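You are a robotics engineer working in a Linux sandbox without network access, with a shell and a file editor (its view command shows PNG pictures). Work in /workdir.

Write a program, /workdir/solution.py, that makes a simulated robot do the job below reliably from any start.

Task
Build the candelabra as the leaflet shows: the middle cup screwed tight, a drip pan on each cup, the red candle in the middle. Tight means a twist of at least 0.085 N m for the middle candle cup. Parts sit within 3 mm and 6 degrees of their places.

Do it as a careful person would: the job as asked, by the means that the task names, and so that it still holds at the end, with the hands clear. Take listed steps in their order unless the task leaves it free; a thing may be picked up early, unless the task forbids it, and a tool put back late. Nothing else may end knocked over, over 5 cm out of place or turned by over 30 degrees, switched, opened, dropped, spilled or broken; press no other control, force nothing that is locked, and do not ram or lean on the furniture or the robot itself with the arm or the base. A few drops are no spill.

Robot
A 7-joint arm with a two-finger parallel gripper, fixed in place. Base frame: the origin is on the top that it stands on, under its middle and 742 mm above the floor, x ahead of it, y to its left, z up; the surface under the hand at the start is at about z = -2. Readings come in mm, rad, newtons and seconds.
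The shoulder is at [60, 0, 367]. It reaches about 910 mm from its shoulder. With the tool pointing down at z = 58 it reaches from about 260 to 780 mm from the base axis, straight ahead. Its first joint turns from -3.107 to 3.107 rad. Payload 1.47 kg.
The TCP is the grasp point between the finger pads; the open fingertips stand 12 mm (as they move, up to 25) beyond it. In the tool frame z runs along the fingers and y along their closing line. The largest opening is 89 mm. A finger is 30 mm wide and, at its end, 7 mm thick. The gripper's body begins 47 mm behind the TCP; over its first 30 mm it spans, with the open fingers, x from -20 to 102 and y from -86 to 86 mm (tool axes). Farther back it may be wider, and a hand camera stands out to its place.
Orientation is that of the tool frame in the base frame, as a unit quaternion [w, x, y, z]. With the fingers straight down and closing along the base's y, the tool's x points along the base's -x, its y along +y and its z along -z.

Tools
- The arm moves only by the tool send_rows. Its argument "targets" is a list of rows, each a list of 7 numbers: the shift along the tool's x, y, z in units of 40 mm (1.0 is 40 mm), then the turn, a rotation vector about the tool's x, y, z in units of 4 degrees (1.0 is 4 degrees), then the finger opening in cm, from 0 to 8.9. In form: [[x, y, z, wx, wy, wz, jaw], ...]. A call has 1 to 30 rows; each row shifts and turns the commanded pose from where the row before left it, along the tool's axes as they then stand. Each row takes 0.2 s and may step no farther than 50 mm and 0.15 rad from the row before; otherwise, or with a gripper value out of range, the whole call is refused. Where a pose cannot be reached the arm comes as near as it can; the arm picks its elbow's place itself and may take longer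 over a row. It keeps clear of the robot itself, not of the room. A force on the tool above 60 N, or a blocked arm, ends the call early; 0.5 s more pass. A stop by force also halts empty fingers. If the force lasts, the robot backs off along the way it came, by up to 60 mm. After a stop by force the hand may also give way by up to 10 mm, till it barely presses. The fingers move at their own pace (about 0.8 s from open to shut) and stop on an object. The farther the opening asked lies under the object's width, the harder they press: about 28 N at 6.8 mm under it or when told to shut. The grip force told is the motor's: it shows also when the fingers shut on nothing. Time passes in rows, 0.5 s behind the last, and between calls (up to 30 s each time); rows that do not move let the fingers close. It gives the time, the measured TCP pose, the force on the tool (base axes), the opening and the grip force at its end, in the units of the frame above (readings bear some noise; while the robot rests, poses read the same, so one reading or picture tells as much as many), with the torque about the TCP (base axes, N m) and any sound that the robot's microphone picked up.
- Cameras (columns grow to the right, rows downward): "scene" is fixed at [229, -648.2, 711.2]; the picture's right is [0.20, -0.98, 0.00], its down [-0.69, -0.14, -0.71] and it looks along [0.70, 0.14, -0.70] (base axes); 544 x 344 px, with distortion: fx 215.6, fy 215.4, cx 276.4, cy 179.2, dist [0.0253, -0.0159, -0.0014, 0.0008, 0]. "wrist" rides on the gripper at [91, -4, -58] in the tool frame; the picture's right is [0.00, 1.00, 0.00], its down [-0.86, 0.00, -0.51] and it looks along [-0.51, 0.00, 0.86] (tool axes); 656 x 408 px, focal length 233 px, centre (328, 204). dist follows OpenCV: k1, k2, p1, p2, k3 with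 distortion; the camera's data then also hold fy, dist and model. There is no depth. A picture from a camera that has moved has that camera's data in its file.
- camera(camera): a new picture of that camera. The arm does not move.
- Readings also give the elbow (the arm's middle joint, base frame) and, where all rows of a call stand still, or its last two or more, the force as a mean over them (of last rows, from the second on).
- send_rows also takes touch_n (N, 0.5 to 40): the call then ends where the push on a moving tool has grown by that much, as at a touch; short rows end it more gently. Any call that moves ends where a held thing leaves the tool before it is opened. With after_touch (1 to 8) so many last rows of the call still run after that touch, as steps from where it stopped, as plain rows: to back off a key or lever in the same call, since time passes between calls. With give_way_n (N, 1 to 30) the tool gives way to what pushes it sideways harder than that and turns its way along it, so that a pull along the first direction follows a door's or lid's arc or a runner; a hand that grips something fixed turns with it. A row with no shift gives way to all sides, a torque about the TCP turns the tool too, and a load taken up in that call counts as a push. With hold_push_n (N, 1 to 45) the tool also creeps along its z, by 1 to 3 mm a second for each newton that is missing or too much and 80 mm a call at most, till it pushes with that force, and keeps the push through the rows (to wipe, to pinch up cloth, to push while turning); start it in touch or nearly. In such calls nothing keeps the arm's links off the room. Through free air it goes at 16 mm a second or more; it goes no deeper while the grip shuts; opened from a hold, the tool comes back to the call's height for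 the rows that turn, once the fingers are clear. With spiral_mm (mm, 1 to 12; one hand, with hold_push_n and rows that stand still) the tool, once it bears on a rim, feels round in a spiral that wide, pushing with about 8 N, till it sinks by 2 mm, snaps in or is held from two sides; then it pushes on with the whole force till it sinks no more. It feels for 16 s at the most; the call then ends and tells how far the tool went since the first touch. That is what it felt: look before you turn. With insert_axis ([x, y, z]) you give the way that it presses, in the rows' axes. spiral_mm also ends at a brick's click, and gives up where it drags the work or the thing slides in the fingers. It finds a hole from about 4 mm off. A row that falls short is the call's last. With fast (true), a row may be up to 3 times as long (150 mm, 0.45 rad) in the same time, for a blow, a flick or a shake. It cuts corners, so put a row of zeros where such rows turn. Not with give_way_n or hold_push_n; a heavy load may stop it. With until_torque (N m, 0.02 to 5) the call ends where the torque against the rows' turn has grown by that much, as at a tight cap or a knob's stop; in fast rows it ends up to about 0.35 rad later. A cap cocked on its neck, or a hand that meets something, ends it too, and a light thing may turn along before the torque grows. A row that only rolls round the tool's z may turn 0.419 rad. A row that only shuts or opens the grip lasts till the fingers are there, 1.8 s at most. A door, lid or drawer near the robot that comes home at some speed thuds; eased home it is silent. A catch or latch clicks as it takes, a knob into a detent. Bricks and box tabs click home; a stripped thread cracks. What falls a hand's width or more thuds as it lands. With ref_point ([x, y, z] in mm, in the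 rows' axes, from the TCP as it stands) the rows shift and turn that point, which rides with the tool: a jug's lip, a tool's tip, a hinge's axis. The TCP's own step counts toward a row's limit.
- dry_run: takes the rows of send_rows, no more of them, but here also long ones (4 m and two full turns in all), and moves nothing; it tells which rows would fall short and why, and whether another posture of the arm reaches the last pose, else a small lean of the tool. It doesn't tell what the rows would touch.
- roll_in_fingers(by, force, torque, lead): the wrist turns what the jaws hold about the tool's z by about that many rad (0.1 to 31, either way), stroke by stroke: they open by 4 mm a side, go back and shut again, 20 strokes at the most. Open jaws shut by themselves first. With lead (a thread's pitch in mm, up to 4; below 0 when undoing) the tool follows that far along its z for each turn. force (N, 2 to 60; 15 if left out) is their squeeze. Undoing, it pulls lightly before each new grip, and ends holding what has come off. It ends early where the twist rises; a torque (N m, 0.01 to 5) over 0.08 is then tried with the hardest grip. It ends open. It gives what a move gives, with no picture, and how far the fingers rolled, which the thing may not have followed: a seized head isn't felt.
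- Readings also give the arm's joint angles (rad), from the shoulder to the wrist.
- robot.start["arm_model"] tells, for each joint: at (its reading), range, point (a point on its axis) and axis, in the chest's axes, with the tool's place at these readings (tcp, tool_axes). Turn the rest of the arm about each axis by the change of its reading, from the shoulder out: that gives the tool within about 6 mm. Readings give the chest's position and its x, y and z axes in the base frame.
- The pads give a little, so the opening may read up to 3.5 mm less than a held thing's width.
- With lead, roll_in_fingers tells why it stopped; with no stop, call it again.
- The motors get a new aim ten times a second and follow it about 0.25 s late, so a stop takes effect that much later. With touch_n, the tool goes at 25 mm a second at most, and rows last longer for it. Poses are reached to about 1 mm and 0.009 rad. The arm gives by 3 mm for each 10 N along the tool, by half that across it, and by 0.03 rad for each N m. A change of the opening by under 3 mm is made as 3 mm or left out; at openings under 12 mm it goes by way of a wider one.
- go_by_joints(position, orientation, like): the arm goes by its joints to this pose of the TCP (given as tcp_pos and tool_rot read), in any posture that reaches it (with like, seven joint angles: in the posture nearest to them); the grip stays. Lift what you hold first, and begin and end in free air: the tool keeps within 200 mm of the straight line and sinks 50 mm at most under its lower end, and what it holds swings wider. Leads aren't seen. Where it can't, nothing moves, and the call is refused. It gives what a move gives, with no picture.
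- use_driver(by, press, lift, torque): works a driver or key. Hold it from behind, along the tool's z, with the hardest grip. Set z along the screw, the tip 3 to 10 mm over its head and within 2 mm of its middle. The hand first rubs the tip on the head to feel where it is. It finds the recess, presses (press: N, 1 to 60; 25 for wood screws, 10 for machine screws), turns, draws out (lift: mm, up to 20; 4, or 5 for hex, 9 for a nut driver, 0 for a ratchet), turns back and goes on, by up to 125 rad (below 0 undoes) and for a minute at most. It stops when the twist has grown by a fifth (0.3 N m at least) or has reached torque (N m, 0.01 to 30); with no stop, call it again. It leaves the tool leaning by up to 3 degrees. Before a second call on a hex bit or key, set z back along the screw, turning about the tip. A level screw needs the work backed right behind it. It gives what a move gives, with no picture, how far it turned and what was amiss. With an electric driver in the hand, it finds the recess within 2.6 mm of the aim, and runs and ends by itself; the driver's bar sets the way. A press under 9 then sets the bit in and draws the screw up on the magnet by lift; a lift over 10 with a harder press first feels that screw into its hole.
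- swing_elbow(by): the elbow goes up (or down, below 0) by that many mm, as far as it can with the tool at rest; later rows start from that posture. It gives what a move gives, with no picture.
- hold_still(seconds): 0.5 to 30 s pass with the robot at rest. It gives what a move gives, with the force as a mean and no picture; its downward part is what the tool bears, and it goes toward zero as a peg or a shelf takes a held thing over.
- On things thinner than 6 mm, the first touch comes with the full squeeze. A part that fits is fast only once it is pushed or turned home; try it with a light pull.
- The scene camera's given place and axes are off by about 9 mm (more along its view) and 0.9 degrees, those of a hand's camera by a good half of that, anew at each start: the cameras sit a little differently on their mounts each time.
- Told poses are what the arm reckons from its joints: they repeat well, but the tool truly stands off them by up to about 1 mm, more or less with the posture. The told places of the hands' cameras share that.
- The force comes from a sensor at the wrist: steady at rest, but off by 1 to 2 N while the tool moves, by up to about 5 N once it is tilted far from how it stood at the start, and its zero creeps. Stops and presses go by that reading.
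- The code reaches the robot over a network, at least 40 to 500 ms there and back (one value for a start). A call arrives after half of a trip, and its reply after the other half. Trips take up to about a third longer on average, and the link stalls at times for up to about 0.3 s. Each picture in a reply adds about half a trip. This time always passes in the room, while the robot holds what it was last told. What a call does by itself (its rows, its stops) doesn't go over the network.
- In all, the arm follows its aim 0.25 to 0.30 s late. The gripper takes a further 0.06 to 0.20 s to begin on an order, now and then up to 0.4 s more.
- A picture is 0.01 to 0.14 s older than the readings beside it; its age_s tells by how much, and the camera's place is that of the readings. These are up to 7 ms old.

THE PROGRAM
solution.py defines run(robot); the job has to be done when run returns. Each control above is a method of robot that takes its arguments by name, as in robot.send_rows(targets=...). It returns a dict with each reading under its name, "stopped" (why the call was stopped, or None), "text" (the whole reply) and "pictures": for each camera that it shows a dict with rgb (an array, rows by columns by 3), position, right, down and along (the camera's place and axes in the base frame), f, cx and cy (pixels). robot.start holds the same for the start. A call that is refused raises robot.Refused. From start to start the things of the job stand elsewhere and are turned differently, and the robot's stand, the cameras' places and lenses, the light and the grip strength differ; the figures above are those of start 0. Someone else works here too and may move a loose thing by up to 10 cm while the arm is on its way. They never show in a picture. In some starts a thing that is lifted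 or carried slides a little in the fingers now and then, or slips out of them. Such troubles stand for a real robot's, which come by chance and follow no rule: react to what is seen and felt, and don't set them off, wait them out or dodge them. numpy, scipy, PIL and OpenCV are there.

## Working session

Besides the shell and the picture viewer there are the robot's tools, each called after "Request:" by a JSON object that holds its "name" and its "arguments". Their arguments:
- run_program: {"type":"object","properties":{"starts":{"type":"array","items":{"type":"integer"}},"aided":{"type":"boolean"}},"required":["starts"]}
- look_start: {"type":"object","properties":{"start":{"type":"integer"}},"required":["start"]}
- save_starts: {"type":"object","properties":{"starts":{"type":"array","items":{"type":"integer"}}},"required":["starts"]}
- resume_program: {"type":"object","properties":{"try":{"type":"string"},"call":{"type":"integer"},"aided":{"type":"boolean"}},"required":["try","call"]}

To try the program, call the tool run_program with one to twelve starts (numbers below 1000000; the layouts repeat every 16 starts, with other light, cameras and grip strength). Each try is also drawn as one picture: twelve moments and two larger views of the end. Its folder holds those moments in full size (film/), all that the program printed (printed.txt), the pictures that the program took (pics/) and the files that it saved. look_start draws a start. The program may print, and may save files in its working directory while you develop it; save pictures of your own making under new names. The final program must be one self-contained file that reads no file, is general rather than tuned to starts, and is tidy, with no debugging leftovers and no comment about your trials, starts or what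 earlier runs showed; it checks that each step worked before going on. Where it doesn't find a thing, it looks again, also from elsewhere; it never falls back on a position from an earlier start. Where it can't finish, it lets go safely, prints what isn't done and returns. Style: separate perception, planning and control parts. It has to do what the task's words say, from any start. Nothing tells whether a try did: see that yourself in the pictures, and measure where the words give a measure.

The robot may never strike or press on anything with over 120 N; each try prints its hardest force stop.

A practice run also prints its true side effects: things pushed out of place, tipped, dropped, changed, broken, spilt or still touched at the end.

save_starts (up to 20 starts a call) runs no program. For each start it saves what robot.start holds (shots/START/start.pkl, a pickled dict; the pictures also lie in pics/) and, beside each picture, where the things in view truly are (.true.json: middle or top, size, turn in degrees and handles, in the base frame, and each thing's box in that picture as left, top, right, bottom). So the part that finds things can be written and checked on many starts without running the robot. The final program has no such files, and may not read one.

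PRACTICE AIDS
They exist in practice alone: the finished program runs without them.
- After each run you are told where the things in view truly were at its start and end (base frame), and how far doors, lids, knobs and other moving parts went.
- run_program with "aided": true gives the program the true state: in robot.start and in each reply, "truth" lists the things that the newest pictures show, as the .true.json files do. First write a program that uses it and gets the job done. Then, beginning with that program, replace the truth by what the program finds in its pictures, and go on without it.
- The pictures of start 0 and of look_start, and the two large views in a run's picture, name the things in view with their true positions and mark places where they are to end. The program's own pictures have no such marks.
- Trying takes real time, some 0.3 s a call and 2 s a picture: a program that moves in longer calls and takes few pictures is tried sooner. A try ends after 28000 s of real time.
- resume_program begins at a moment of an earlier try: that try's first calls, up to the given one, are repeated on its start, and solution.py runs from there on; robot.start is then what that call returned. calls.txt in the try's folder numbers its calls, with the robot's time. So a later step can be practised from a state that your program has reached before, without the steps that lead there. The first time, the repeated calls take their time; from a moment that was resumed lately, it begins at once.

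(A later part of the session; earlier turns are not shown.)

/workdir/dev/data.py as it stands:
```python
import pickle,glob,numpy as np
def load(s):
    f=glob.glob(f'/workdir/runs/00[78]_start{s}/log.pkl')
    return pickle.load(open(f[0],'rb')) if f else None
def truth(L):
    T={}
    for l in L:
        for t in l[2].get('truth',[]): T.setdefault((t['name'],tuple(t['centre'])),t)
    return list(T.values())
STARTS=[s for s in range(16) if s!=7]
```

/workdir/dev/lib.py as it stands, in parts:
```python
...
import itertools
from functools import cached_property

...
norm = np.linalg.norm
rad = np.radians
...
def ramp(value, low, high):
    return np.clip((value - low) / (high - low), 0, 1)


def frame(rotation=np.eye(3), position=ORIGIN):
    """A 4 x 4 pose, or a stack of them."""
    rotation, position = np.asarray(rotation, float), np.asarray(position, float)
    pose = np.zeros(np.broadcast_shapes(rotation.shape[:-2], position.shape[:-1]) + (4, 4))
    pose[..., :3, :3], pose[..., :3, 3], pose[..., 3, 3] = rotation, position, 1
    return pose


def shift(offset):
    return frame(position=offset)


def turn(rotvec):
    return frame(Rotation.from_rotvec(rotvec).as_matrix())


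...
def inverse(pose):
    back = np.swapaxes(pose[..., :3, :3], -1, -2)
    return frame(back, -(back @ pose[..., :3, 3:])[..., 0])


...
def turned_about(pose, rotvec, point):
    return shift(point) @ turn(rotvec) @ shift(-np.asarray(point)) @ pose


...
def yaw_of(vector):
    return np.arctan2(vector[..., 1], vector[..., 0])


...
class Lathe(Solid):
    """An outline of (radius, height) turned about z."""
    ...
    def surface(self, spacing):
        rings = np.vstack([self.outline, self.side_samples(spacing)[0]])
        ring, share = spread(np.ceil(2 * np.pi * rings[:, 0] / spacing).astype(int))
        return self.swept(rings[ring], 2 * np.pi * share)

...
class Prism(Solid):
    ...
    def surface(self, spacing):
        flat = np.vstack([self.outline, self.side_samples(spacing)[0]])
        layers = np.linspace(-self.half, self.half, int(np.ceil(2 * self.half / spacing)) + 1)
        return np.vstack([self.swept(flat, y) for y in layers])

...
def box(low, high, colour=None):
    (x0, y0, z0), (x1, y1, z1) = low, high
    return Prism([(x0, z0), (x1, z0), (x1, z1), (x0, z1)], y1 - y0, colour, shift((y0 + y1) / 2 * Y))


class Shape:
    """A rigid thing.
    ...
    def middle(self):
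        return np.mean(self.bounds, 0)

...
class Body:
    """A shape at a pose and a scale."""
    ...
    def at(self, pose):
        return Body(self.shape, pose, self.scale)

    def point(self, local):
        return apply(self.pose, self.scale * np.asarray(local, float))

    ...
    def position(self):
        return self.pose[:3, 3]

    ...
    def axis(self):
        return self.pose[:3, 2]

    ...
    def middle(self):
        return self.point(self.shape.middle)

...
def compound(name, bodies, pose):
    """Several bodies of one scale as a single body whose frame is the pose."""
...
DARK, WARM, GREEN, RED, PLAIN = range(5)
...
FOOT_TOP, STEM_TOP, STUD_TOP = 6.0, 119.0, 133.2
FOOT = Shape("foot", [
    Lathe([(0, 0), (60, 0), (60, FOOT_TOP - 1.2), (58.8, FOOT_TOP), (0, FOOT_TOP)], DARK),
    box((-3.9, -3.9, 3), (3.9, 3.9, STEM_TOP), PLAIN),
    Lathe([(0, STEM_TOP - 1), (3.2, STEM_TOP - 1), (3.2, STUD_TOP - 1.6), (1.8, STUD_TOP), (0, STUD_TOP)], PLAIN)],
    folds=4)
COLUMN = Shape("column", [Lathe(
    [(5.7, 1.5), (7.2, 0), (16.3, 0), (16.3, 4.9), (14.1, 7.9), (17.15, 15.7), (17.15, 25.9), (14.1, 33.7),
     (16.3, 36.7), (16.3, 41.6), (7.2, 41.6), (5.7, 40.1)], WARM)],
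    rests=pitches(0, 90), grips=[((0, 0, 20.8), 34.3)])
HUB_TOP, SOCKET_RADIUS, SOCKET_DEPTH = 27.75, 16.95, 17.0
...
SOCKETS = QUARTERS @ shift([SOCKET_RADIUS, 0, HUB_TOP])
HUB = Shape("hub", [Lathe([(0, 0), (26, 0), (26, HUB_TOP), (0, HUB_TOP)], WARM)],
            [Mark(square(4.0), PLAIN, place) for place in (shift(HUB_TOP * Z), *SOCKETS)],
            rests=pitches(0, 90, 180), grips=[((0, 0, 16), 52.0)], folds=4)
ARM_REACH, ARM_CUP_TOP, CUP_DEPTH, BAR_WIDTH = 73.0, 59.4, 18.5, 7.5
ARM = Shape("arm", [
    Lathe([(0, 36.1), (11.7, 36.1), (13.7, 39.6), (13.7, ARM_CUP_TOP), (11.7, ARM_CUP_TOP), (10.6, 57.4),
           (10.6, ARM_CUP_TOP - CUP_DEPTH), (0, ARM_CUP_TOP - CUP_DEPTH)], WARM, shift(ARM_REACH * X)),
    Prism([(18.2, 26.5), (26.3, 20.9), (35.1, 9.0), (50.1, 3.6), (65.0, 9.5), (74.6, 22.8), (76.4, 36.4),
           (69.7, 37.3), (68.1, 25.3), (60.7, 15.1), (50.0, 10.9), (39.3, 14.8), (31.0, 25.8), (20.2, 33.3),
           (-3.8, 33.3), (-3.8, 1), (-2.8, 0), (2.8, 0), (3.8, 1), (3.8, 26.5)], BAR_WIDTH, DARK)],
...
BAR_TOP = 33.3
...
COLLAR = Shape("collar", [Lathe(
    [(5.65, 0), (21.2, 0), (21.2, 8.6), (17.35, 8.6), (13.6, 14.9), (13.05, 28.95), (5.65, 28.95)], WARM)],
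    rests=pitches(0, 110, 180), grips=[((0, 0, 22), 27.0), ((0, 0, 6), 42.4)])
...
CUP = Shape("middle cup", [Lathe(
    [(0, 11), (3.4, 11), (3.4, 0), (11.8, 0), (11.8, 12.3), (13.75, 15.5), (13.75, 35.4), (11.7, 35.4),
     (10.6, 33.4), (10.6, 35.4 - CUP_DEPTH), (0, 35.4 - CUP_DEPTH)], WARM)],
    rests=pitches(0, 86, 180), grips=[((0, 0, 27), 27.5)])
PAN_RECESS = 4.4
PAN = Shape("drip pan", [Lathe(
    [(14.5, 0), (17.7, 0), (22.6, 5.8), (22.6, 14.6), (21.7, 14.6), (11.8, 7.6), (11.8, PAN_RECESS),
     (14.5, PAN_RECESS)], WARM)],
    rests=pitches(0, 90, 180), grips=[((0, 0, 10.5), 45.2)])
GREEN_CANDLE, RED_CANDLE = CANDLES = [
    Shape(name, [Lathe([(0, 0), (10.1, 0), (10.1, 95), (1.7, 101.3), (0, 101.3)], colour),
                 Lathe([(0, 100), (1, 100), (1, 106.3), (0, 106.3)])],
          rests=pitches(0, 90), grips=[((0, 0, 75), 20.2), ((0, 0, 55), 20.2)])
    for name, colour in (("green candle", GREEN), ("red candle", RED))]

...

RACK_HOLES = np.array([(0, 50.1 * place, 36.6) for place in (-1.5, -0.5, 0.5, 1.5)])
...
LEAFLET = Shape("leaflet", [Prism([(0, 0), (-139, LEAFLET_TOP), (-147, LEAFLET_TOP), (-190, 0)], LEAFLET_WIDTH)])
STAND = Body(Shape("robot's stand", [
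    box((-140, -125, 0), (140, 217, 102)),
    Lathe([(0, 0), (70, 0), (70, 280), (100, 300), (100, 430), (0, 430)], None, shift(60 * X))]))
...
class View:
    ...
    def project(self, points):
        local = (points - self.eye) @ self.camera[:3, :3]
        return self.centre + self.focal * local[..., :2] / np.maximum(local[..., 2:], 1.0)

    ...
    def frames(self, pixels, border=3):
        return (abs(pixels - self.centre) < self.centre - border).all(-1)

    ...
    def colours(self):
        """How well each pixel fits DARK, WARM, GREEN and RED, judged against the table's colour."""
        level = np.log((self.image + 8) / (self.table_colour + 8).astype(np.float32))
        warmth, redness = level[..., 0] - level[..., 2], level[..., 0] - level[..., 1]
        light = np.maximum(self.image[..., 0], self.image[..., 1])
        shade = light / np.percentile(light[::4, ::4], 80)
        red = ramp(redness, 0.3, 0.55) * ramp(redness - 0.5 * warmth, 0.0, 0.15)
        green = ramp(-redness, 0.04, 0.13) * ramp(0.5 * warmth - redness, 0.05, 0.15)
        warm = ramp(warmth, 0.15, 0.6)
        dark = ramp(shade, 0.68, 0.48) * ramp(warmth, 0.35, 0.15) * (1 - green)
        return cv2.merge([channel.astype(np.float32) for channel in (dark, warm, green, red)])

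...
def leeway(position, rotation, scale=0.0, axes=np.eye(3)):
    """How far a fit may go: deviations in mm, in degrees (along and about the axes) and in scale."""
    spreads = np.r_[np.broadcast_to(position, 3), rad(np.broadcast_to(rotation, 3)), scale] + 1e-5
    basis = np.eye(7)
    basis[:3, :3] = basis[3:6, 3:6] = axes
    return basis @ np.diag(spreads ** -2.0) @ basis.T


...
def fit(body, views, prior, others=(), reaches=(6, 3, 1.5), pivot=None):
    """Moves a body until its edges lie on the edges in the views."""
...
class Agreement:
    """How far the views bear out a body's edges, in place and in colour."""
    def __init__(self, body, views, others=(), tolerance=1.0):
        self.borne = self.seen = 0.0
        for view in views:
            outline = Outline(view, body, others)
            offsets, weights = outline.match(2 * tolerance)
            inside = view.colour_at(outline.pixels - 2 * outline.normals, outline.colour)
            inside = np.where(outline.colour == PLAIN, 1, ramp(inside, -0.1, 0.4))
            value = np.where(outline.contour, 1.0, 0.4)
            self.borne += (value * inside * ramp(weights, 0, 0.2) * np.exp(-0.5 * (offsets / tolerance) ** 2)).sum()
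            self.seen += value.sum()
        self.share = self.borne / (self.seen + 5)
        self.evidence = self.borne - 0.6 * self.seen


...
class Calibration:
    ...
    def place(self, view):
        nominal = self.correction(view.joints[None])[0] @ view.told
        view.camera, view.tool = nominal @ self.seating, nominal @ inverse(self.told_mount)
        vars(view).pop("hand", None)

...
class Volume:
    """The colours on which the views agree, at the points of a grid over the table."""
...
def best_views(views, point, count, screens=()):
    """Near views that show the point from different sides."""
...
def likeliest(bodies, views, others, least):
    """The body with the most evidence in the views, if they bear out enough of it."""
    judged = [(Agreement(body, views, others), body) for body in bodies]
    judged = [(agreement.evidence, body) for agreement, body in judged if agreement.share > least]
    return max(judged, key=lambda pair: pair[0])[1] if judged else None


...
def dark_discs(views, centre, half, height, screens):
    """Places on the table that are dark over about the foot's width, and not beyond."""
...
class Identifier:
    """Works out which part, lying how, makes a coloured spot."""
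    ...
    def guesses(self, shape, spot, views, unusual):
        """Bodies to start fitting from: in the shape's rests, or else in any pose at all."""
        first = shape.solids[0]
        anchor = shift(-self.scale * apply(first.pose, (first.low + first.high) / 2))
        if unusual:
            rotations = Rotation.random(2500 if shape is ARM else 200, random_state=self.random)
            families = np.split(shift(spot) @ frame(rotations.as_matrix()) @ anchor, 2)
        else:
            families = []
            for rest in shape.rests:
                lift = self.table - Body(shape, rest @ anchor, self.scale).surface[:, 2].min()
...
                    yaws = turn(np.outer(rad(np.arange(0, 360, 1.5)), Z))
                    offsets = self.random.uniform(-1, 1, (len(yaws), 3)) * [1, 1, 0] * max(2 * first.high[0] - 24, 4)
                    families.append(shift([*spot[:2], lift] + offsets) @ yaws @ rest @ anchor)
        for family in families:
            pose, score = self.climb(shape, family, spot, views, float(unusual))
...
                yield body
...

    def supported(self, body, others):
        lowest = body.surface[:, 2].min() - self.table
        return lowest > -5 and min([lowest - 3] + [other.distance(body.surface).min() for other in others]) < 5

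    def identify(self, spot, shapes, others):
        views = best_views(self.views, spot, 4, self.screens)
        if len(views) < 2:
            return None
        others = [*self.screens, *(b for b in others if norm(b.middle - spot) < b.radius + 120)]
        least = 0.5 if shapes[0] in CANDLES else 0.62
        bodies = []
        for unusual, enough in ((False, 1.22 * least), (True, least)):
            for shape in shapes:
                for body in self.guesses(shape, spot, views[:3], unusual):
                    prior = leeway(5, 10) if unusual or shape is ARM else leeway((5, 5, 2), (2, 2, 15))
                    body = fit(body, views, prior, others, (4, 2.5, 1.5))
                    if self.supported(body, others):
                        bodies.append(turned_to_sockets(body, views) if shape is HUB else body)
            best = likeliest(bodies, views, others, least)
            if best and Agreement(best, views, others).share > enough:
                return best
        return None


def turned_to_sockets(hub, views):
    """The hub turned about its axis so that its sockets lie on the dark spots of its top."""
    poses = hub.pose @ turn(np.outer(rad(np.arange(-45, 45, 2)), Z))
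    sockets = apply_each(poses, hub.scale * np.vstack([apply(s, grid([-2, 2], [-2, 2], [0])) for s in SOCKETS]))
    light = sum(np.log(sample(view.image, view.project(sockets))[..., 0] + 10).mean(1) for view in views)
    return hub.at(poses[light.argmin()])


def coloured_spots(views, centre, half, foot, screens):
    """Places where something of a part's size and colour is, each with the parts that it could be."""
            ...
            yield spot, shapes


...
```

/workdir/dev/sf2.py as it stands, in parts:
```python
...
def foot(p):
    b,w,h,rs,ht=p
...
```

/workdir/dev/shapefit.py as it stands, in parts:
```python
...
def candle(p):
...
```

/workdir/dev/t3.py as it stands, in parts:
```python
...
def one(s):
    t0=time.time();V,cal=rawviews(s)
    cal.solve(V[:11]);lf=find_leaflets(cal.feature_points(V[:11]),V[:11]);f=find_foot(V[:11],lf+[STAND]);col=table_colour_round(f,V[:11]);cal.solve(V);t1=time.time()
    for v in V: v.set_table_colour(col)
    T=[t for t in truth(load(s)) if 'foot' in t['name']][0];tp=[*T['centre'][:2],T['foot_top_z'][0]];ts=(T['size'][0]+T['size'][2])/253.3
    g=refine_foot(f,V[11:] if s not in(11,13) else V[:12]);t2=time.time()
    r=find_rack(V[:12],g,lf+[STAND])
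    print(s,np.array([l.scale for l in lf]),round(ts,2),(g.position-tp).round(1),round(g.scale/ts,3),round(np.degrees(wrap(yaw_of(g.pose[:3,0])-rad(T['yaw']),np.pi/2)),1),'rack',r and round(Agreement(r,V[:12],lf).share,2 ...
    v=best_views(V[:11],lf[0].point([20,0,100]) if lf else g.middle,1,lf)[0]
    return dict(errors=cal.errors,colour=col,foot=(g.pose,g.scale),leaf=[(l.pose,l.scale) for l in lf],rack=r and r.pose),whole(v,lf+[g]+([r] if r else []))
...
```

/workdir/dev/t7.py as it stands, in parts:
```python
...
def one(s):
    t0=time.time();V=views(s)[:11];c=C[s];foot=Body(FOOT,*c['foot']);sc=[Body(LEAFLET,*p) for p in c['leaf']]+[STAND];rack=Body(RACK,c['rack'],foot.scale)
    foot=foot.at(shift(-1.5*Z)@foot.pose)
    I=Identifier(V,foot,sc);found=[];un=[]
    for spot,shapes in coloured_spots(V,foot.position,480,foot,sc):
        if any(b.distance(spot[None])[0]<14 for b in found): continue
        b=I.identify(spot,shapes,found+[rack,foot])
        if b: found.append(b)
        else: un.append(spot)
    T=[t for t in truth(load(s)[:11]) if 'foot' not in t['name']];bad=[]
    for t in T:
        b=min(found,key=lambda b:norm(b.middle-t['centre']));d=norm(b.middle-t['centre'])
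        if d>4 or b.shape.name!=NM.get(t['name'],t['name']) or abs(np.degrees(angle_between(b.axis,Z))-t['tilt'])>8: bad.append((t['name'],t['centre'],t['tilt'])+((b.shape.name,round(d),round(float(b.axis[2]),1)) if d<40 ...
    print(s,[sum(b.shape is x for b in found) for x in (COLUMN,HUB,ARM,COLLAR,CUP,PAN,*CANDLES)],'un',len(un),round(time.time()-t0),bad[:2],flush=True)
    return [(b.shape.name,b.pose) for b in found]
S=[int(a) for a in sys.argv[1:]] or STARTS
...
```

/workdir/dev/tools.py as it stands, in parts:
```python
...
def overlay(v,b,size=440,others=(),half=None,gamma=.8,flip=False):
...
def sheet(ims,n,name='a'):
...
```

View /workdir/dev/a.png

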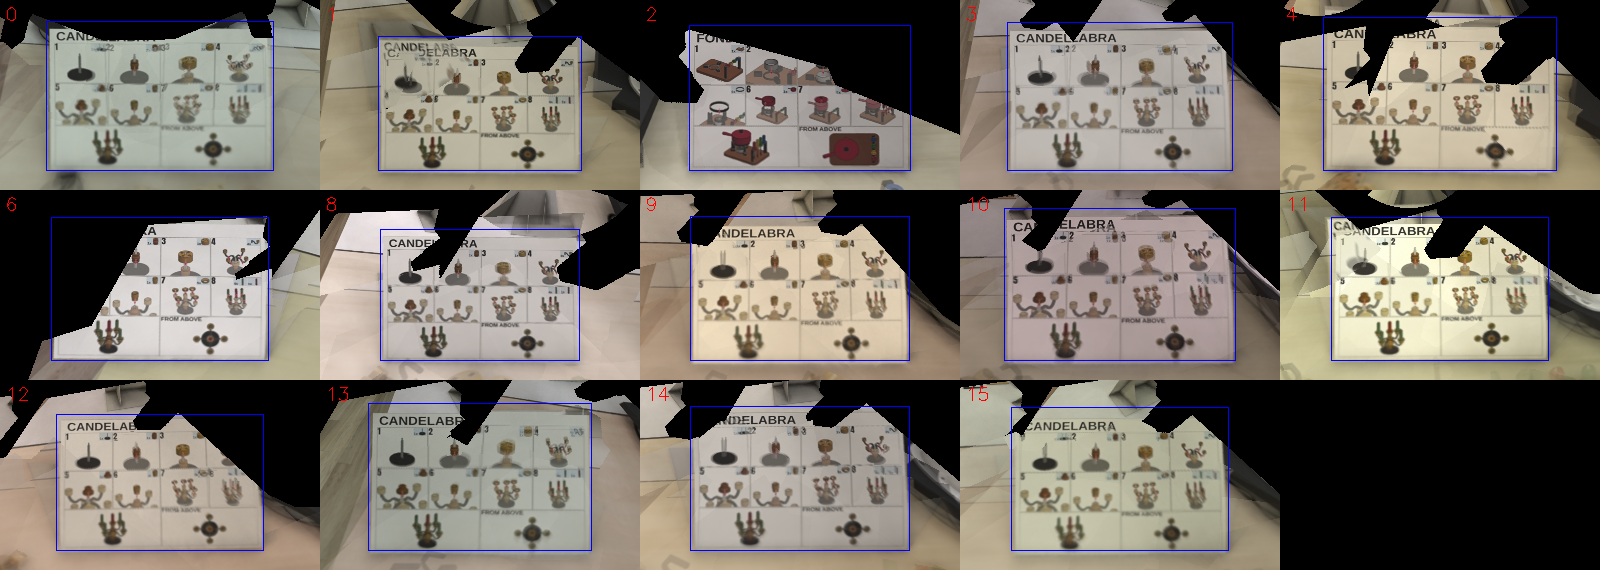

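View /workdir/dev/b.png

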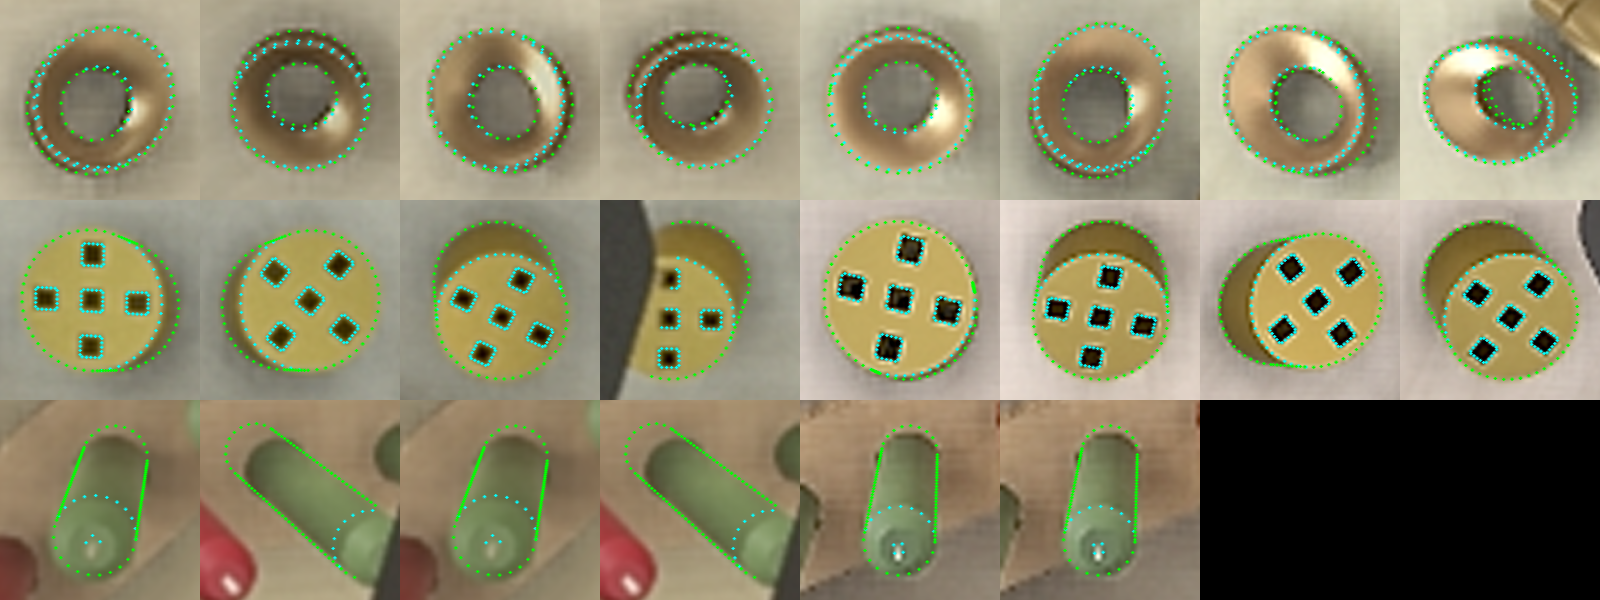

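```bash
cd /workdir
python3 - <<'E'
p='src/30_view.py';s=open(p).read()
s=s.replace("warm = ramp(warmth, 0.15, 0.6)","warm = ramp(warmth + 0.5 * redness, 0.14, 0.65)").replace("ramp(inside, -0.1, 0.4)","ramp(inside, -0.08, 0.3)")
open(p,'w').write(s)
p='src/22_parts.py';s=open(p).read()
s=s.replace('''BLOCK = Shape("candle block", [box((-112, -24, 0), (112, 24, 27), PLAIN)], folds=2)
''','''BLOCK_HOLES = np.outer(44.4 * np.arange(-2, 3), X) + 4.4 * Z
BLOCK = Shape("candle block", [box((-112, -24, 0), (112, 24, 27), PLAIN)], folds=2)
SLEEVE = Shape("block round a candle", [Lathe([(0, 0), (22, 0), (22, 27), (0, 27)])])
''')
open(p,'w').write(s)
p='src/34_search.py';s=open(p).read()
s=s.replace("if abs(lift - spot[2]) < 8 + shape.height / 2:","if abs(lift + 8 - spot[2]) < 20 + shape.height / 2:")
s=s.replace('''            if score > 0.42:
                body = Body(shape, pose, self.scale)
                yield body
                if shape is not ARM and (unusual or abs(body.axis[2]) < 0.9):
                    yield body.at(turned_about(pose, np.pi * (pose[:3, 0] if unusual else Z), body.middle))
''','''            body = Body(shape, pose, self.scale)
            yield score, body
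            if shape is not ARM and (unusual or abs(body.axis[2]) < 0.9):
                yield score, body.at(turned_about(pose, np.pi * (pose[:3, 0] if unusual else Z), body.middle))
''')
a=s.index("    def identify(");b=s.index("def turned_to_sockets")
s=s[:a]+'''    def identify(self, spot, shapes, others):
        views = best_views(self.views, spot, 4, self.screens)
        if len(views) < 2:
            return None
        others = [*self.screens, *(b for b in others if norm(b.middle - spot) < b.radius + 120)]
        least = 0.55 if shapes[0] in CANDLES else 0.65
        judged = []
        for unusual, enough in ((False, least + 0.12), (True, least)):
            guesses = [guess for shape in shapes for guess in self.guesses(shape, spot, views[:3], unusual)]
            bar = max([0.3] + [0.6 * score for score, _ in guesses])
            for body in (body for score, body in guesses if score > bar):
                around = list(others)
                if body.shape in CANDLES and body.axis[2] > 0.97:
                    around.append(Body(SLEEVE, shift([*body.position[:2], self.table]), self.scale))
                prior = leeway(5, 10) if unusual or body.shape is ARM else leeway((5, 5, 3), (2, 2, 15))
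                for reaches in ((5, 3.5), (2.5, 1.5)):
                    body = fit(turned_to_sockets(body, views) if body.shape is HUB else body, views, prior, around, reaches)
                agreement = Agreement(body, views, around)
                if agreement.share > least and self.supported(body, others):
                    judged.append(((agreement.share - least + 0.05 * (1 - unusual)) * agreement.seen, agreement.share, body))
            _, share, body = max(judged, key=lambda entry: entry[0], default=(0, 0, None))
            if share > enough:
                return body
        return None


'''+s[b:]
s+='''

def find_block(candles, views, foot, screens):
    """The block in which these upright candles stand."""
    blocks = []
    feet = np.array([[*candle.middle[:2], foot.position[2]] for candle in candles])
    for a, b in itertools.combinations(feet, 2):
        for hole in BLOCK_HOLES:
            block = Body(BLOCK, shift(a) @ turn(yaw_of(b - a) * Z) @ shift(-foot.scale * hole[0] * X), foot.scale)
            filled = (cKDTree(block.point(BLOCK_HOLES)).query(feet)[0] < 9).sum()
            blocks.append((filled + norm(b - a) / 1000, block))
    most = max([2] + [filled for filled, _ in blocks])
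    return likeliest([block for filled, block in blocks if filled == most], views, [*screens, *candles], 0)


class Clutter:
    """Whatever else stands on the table, as a cloud of points."""

    def __init__(self, points):
        self.tree = cKDTree(points)
        self.middle = points.mean(0)
        self.radius = norm(points - self.middle, axis=1).max() + 8

    def distance(self, points):
        return self.tree.query(points, distance_upper_bound=50)[0] - 8


def find_clutter(views, foot, screens, known):
    """The strongly coloured things that are no parts of the kit."""
    volume = Volume(views, foot.position, 650, foot.position[2] + np.arange(10, 101, 10), 10, screens)
    solid = volume.agreed[..., WARM:].max(-1) > 0.55
    points = volume.points[solid]
    solid[solid] = cKDTree(np.vstack([body.surface[:, :2] for body in known])).query(points[:, :2])[0] > 15
    labels, count = ndimage.label(solid, np.ones((3, 3, 3)))
    clouds = (volume.points[labels == label + 1] for label in range(count))
    return [Clutter(cloud) for cloud in clouds if len(cloud) > 60]
'''
open(p,'w').write(s)
E
cat > src/24_leaflet.py <<'E'
class Seat:
    """A part's place on the part that carries it, and how far it slides down to get there."""

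    def __init__(self, name, shape, carrier, place, travel):
        self.name, self.shape, self.carrier, self.place, self.travel = name, shape, carrier, place, travel


def leaflet_steps():
    """The seats of the candelabra, step by step; within a step their order is free."""
    def on_stem(shape, height):
        return Seat(shape.name, shape, None, shift(height * Z), STUD_TOP - height)

    def in_cups(shape, cups, depth, travel):
        return [Seat(f"{shape.name} on the {cup.name}", shape, cup, shift(mouths[cup.shape] - depth * Z), travel)
                for cup in cups]

    mouths = {ARM: np.array([ARM_REACH, 0, ARM_CUP_TOP]), CUP: CUP.height * Z}
    hub_height = FOOT_TOP + COLUMN.height
    collar_height = hub_height + HUB_TOP - SOCKET_DEPTH + BAR_TOP
    hub, cup = on_stem(HUB, hub_height), on_stem(CUP, collar_height + COLLAR.height)
    arms = [Seat(f"{which} arm", ARM, hub, socket @ shift(-SOCKET_DEPTH * Z), SOCKET_DEPTH)
            for which, socket in zip(("first", "second", "third", "fourth"), SOCKETS)]
    candle_travel = CUP_DEPTH + PAN.height - PAN_RECESS
    return [[on_stem(COLUMN, FOOT_TOP)], [hub], arms, [on_stem(COLLAR, collar_height)], [cup],
            in_cups(PAN, [*arms, cup], PAN_RECESS, PAN_RECESS),
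            in_cups(GREEN_CANDLE, arms, CUP_DEPTH, candle_travel), in_cups(RED_CANDLE, [cup], CUP_DEPTH, candle_travel)]


STEPS = leaflet_steps()
SEATS = [seat for step in STEPS for seat in step]
E
cat > src/36_scene.py <<'E'
class Scene:
    """What is known about the things on the table."""

    def __init__(self):
        self.screens, self.clutter, self.loose = [STAND], [], []
        self.foot = self.rack = self.block = self.tabletop = None
        self.mounted = {}

    @property
    def table(self):
        return self.foot.position[2] if self.foot else 0.0

    @property
    def work(self):
        """The candelabra as far as it is built."""
        return compound("candelabra", [self.foot, *self.mounted.values()], self.foot.pose)

    def bodies(self, without=()):
        known = [*self.screens, self.foot, self.rack, self.block, *self.mounted.values(), *self.loose]
        return [body for body in known if body and body not in without]

    def obstacles(self, without=()):
        return self.bodies(without) + self.clutter

    def near(self, point, without=()):
        """The bodies that may hide something at this point."""
        return [body for body in self.bodies(without) if norm(body.middle - point) < body.radius + 130]

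    def seat_pose(self, seat):
        carrier = self.mounted.get(seat.carrier, self.foot)
        return carrier.pose @ frame(seat.place[:3, :3], self.foot.scale * seat.place[:3, 3])

    def missing(self):
        """The shapes of which fewer lie about than are still needed."""
        needed = Counter(seat.shape for seat in SEATS if seat not in self.mounted)
        return list(needed - Counter(body.shape for body in self.loose))

    def move_work(self, pose):
        change = pose @ inverse(self.foot.pose)
        self.foot = self.foot.at(pose)
        self.mounted = {seat: body.at(change @ body.pose) for seat, body in self.mounted.items()}

    def follow_work(self, views, held=()):
        """Takes up a small shift of the candelabra; false if it is no longer where it was."""
        others = [*self.near(self.foot.middle, [self.foot, *self.mounted.values()]), *held]
        turning = 3 if len(self.mounted) > 1 else 0.3
        work = fit(self.work, views, leeway((3, 3, 0), (0, 0, turning)), others, (5, 2.5, 1.5), self.foot.position)
        agreement = Agreement(work, views, others, 1.5)
        if agreement.share > 0.5:
            self.move_work(work.pose)
        return agreement.share > 0.5 or agreement.seen < 30

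    def find_work(self, views):
        """Finds the candelabra again after it was moved."""
        work, tries = self.work, []
        for spot in dark_discs(views, self.foot.position, 260, self.table, self.screens):
            near = best_views(views, spot + 60 * Z, 3, self.screens)
            for yaw in rad(np.arange(0, 360, 15 if len(self.mounted) > 1 else 360)):
                guess = work.at(frame(work.pose[:3, :3], spot) @ turn(yaw * Z))
                tries.append(fit(guess, near, leeway((10, 10, 0), (0, 0, 10)), self.screens, (8, 4, 2, 1.5), spot))
        work = likeliest(tries, views, self.screens, 0.5)
        if work:
            self.move_work(work.pose)
        return work is not None

    def refitted(self, body, views, prior):
        """The body as these views show it; None if it is not there."""
        others = self.near(body.middle, [body])
        fitted = fit(body, views, prior, others, (6, 3, 1.5, 1.5))
        return fitted if Agreement(fitted, views, others, 1.3).share > 0.55 else None

    def forget_moved(self, views):
        """Forgets the loose parts that these views show to be gone; returns them."""
        gone = []
        for body in self.loose:
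            close = [v for v in views if v.frames(v.project(body.middle), 15) and norm(v.eye - body.middle) < 380]
            agreement = Agreement(body, close, self.near(body.middle, [body]), 2.0)
            if agreement.seen > 40 and agreement.share < 0.4:
                gone.append(body)
        self.loose = [body for body in self.loose if body not in gone]
        return gone

    def search(self, views, centre, half):
        """Adds the missing parts that the views show; returns the spots that stay unexplained."""
        identifier = Identifier(views, self.foot, self.screens)
        unexplained = []
        for spot, shapes in coloured_spots(views, centre, half, self.foot, self.screens):
            if set(shapes) & set(self.missing()) and not self.explains(spot):
                body = identifier.identify(spot, shapes, self.bodies(self.screens))
                if body and not self.explains(body.middle):
                    self.loose.append(body)
                else:
                    unexplained.append(spot)
        standing = [body for body in self.loose if body.shape in CANDLES and body.axis[2] > 0.97]
        if not self.block or sum(self.block.distance(candle.position[None])[0] > 0 for candle in standing) > 1:
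            self.block = find_block(standing, views, self.foot, self.screens) or self.block
        return [spot for spot in unexplained if not self.explains(spot)]

    def explains(self, spot):
        column = spot - np.outer([0, 10, 20], Z)
        return any(body.distance(column).min() < 12 for body in [*self.loose, *self.mounted.values()])
E
sed -i 's/^from functools import cached_property/from collections import Counter\nfrom functools import cache, cached_property/' src/10_geometry.py
dev/build.sh dev/lib.py; cd dev; python3 - <<'E'
s=open('t7.py').read()
a=s.index("    I=Identifier");b=s.index("    T=[t for")
s=s[:a]+'''    S=Scene();S.foot=foot;S.screens=sc;S.rack=rack;un=S.search(V,foot.position,480);found=S.loose
    cl=find_clutter(V,foot,sc,S.bodies(sc));print('clutter',[(c.middle.round().tolist(),c.tree.n) for c in cl],S.block and S.block.position.round()) if len(sys.argv)>1 else 0
'''+s[b:]
s=s.replace("return [(b.shape.name,b.pose) for b in found]","return [(b.shape.name,b.pose) for b in found],S.block and S.block.pose,[c.tree.data for c in cl]")
open('t7.py','w').write(s)
E
python3 t7.py; python3 t7.py 4 2
```

```text
0 [1, 1, 4, 1, 1, 5, 0, 0] un 16 21 [('green candle', [692.0, 51.0, 63.0], 0, 'none', 39), ('green candle', [720.0, 92.0, 63.0], 0, 'none', 15)]
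1 [1, 1, 4, 1, 1, 5, 2, 0] un 15 22 [('green candle', [243.0, 114.0, 50.0], 0, 'none', 24), ('green candle', [269.0, 80.0, 50.0], 0, 'none', 41)]
2 [1, 1, 4, 1, 1, 5, 0, 0] un 13 20 [('green candle', [252.0, -96.0, 53.0], 0, 'none', 33), ('green candle', [251.0, 33.0, 53.0], 0, 'none', 33)]
3 [1, 1, 4, 1, 1, 5, 0, 0] un 20 20 [('green candle', [244.0, 143.0, 54.0], 0, 'none', 20), ('green candle', [282.0, 118.0, 54.0], 0, 'none', 44)]
5 [1, 1, 4, 1, 1, 3, 1, 1] un 9 16 [('green candle', [135.0, 261.0, 48.0], 0, 'none', 45), ('green candle', [92.0, 262.0, 48.0], 0, 'none', 61)]
4 [1, 1, 4, 1, 1, 5, 3, 0] un 7 19 [('green candle', [399.0, -7.0, 55.0], 0, 'green candle', 5, 1.0), ('green candle', [311.0, 96.0, 55.0], 0, 'green candle', 4, -1.0)]
6 [1, 1, 4, 1, 1, 5, 3, 0] un 2 15 [('green candle', [281.0, 258.0, 58.0], 0, 'none', 30)]
8 [1, 1, 4, 1, 1, 5, 1, 0] un 16 22 [('green candle', [285.0, -11.0, 59.0], 0, 'none', 42), ('green candle', [372.0, -53.0, 59.0], 0, 'none', 34)]
9 [1, 1, 4, 1, 1, 5, 4, 0] un 12 18 [('green candle', [242.0, 146.0, 49.0], 0, 'green candle', 4, -1.0), ('green candle', [205.0, 168.0, 49.0], 0, 'green candle', 5, -1.0)]
10 [1, 1, 4, 1, 1, 5, 0, 0] un 6 14 [('green candle', [152.0, 278.0, 53.0], 0, 'none', 6), ('green candle', [106.0, 274.0, 53.0], 0, 'none', 38)]
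11 [1, 1, 4, 1, 1, 5, 1, 0] un 13 22 [('green candle', [292.0, 25.0, 59.0], 0, 'none', 20), ('green candle', [236.0, 97.0, 59.0], 0, 'none', 36)]
12 [1, 1, 4, 1, 1, 5, 1, 0] un 11 18 [('green candle', [312.0, 105.0, 57.0], 0, 'none', 51), ('green candle', [216.0, 199.0, 57.0], 0, 'none', 38)]
13 [1, 1, 4, 1, 1, 4, 4, 1] un 3 14 [('green candle', [107.0, 291.0, 51.0], 0, 'green candle', 16, -0.8), ('drip pan', [44.0, 501.0, -1.0], 0, 'none', 16)]
14 [1, 1, 4, 1, 1, 5, 2, 0] un 12 18 [('green candle', [234.0, 156.0, 64.0], 0, 'none', 40), ('green candle', [196.0, 187.0, 64.0], 0, 'green candle', 5, -1.0)]
15 [1, 1, 4, 1, 1, 3, 2, 0] un 27 36 [('drip pan', [491.0, 149.0, -1.0], 0, 'none', 14), ('green candle', [276.0, 76.0, 51.0], 0, 'none', 28)]
clutter [([22.0, 433.0, 49.0], 759), ([158.0, 297.0, 36.0], 475), ([304.0, 358.0, 45.0], 997)] [368.  27.  -4.]
4 [1, 1, 4, 1, 1, 5, 3, 0] un 7 19 [('green candle', [399.0, -7.0, 55.0], 0, 'green candle', 5, 1.0), ('green candle', [311.0, 96.0, 55.0], 0, 'green candle', 4, -1.0)]
clutter [([290.0, 249.0, 34.0], 497), ([498.0, 246.0, 46.0], 697)] None
2 [1, 1, 4, 1, 1, 5, 0, 0] un 13 20 [('green candle', [252.0, -96.0, 53.0], 0, 'none', 33), ('green candle', [251.0, 33.0, 53.0], 0, 'none', 33)]
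```

```bash
cd /workdir/dev && cat > t9.py <<'E'
from tools import *
C=pickle.load(open('cal.pkl','rb'));out=[]
SH={'drip pan':PAN,'brass hub':HUB,'green candle':GREEN_CANDLE}
A0=lib.Agreement
class A(A0):
    def __init__(s,b,V,o=(),*a):
        A0.__init__(s,b,V,o,*a)
        if b.axis[2]>.97: print('  ',b.position,round(s.share,2),round(s.seen));out.extend([overlay(v,b,200,o) for v in (V+V)[:4]])
lib.Agreement=A
for s,n,xy in ((2,'green candle',(252,-96)),(12,'green candle',(312,105)),(13,'drip pan',(44,501)),(15,'drip pan',(491,149))):
    V=views(s)[:11];foot=Body(FOOT,*C[s]['foot']);foot=foot.at(shift(-1.5*Z)@foot.pose);sc=[Body(LEAFLET,*p) for p in C[s]['leaf']]+[STAND]
    spot=min((p for p,sh in coloured_spots(V,foot.position,480,foot,sc) if SH[n] in sh),key=lambda p:norm(p[:2]-xy));print(s,n,spot,foot.position)
    print(Identifier(V,foot,sc).identify(spot,[SH[n]],[]))
sheet(out[:24],8,'b')
E
python3 t9.py
```

```text
2 green candle [254.63 -98.26  85.53] [ 324.63 -273.26   -2.47]
   [251.99 -95.21   7.49] 0.84 136
   [244.1  -98.84  24.11] 0.55 181
None
12 green candle [307.51  95.73   7.42] [557.51  -4.27  -0.58]
   [311.54 105.74   9.32] 0.86 135
None
13 drip pan [ 31.68 511.37  -0.45] [376.68 361.37  -8.45]
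   [ 42.92 501.82 -10.6 ] 0.63 183
None
15 drip pan [481.96 160.    -1.12] [541.96  10.    -9.12]
   [491.54 148.33  -8.24] 0.62 362
   [490.14 148.47  -8.55] 0.63 355
   [490.21 148.71  -8.59] 0.63 357
None
```

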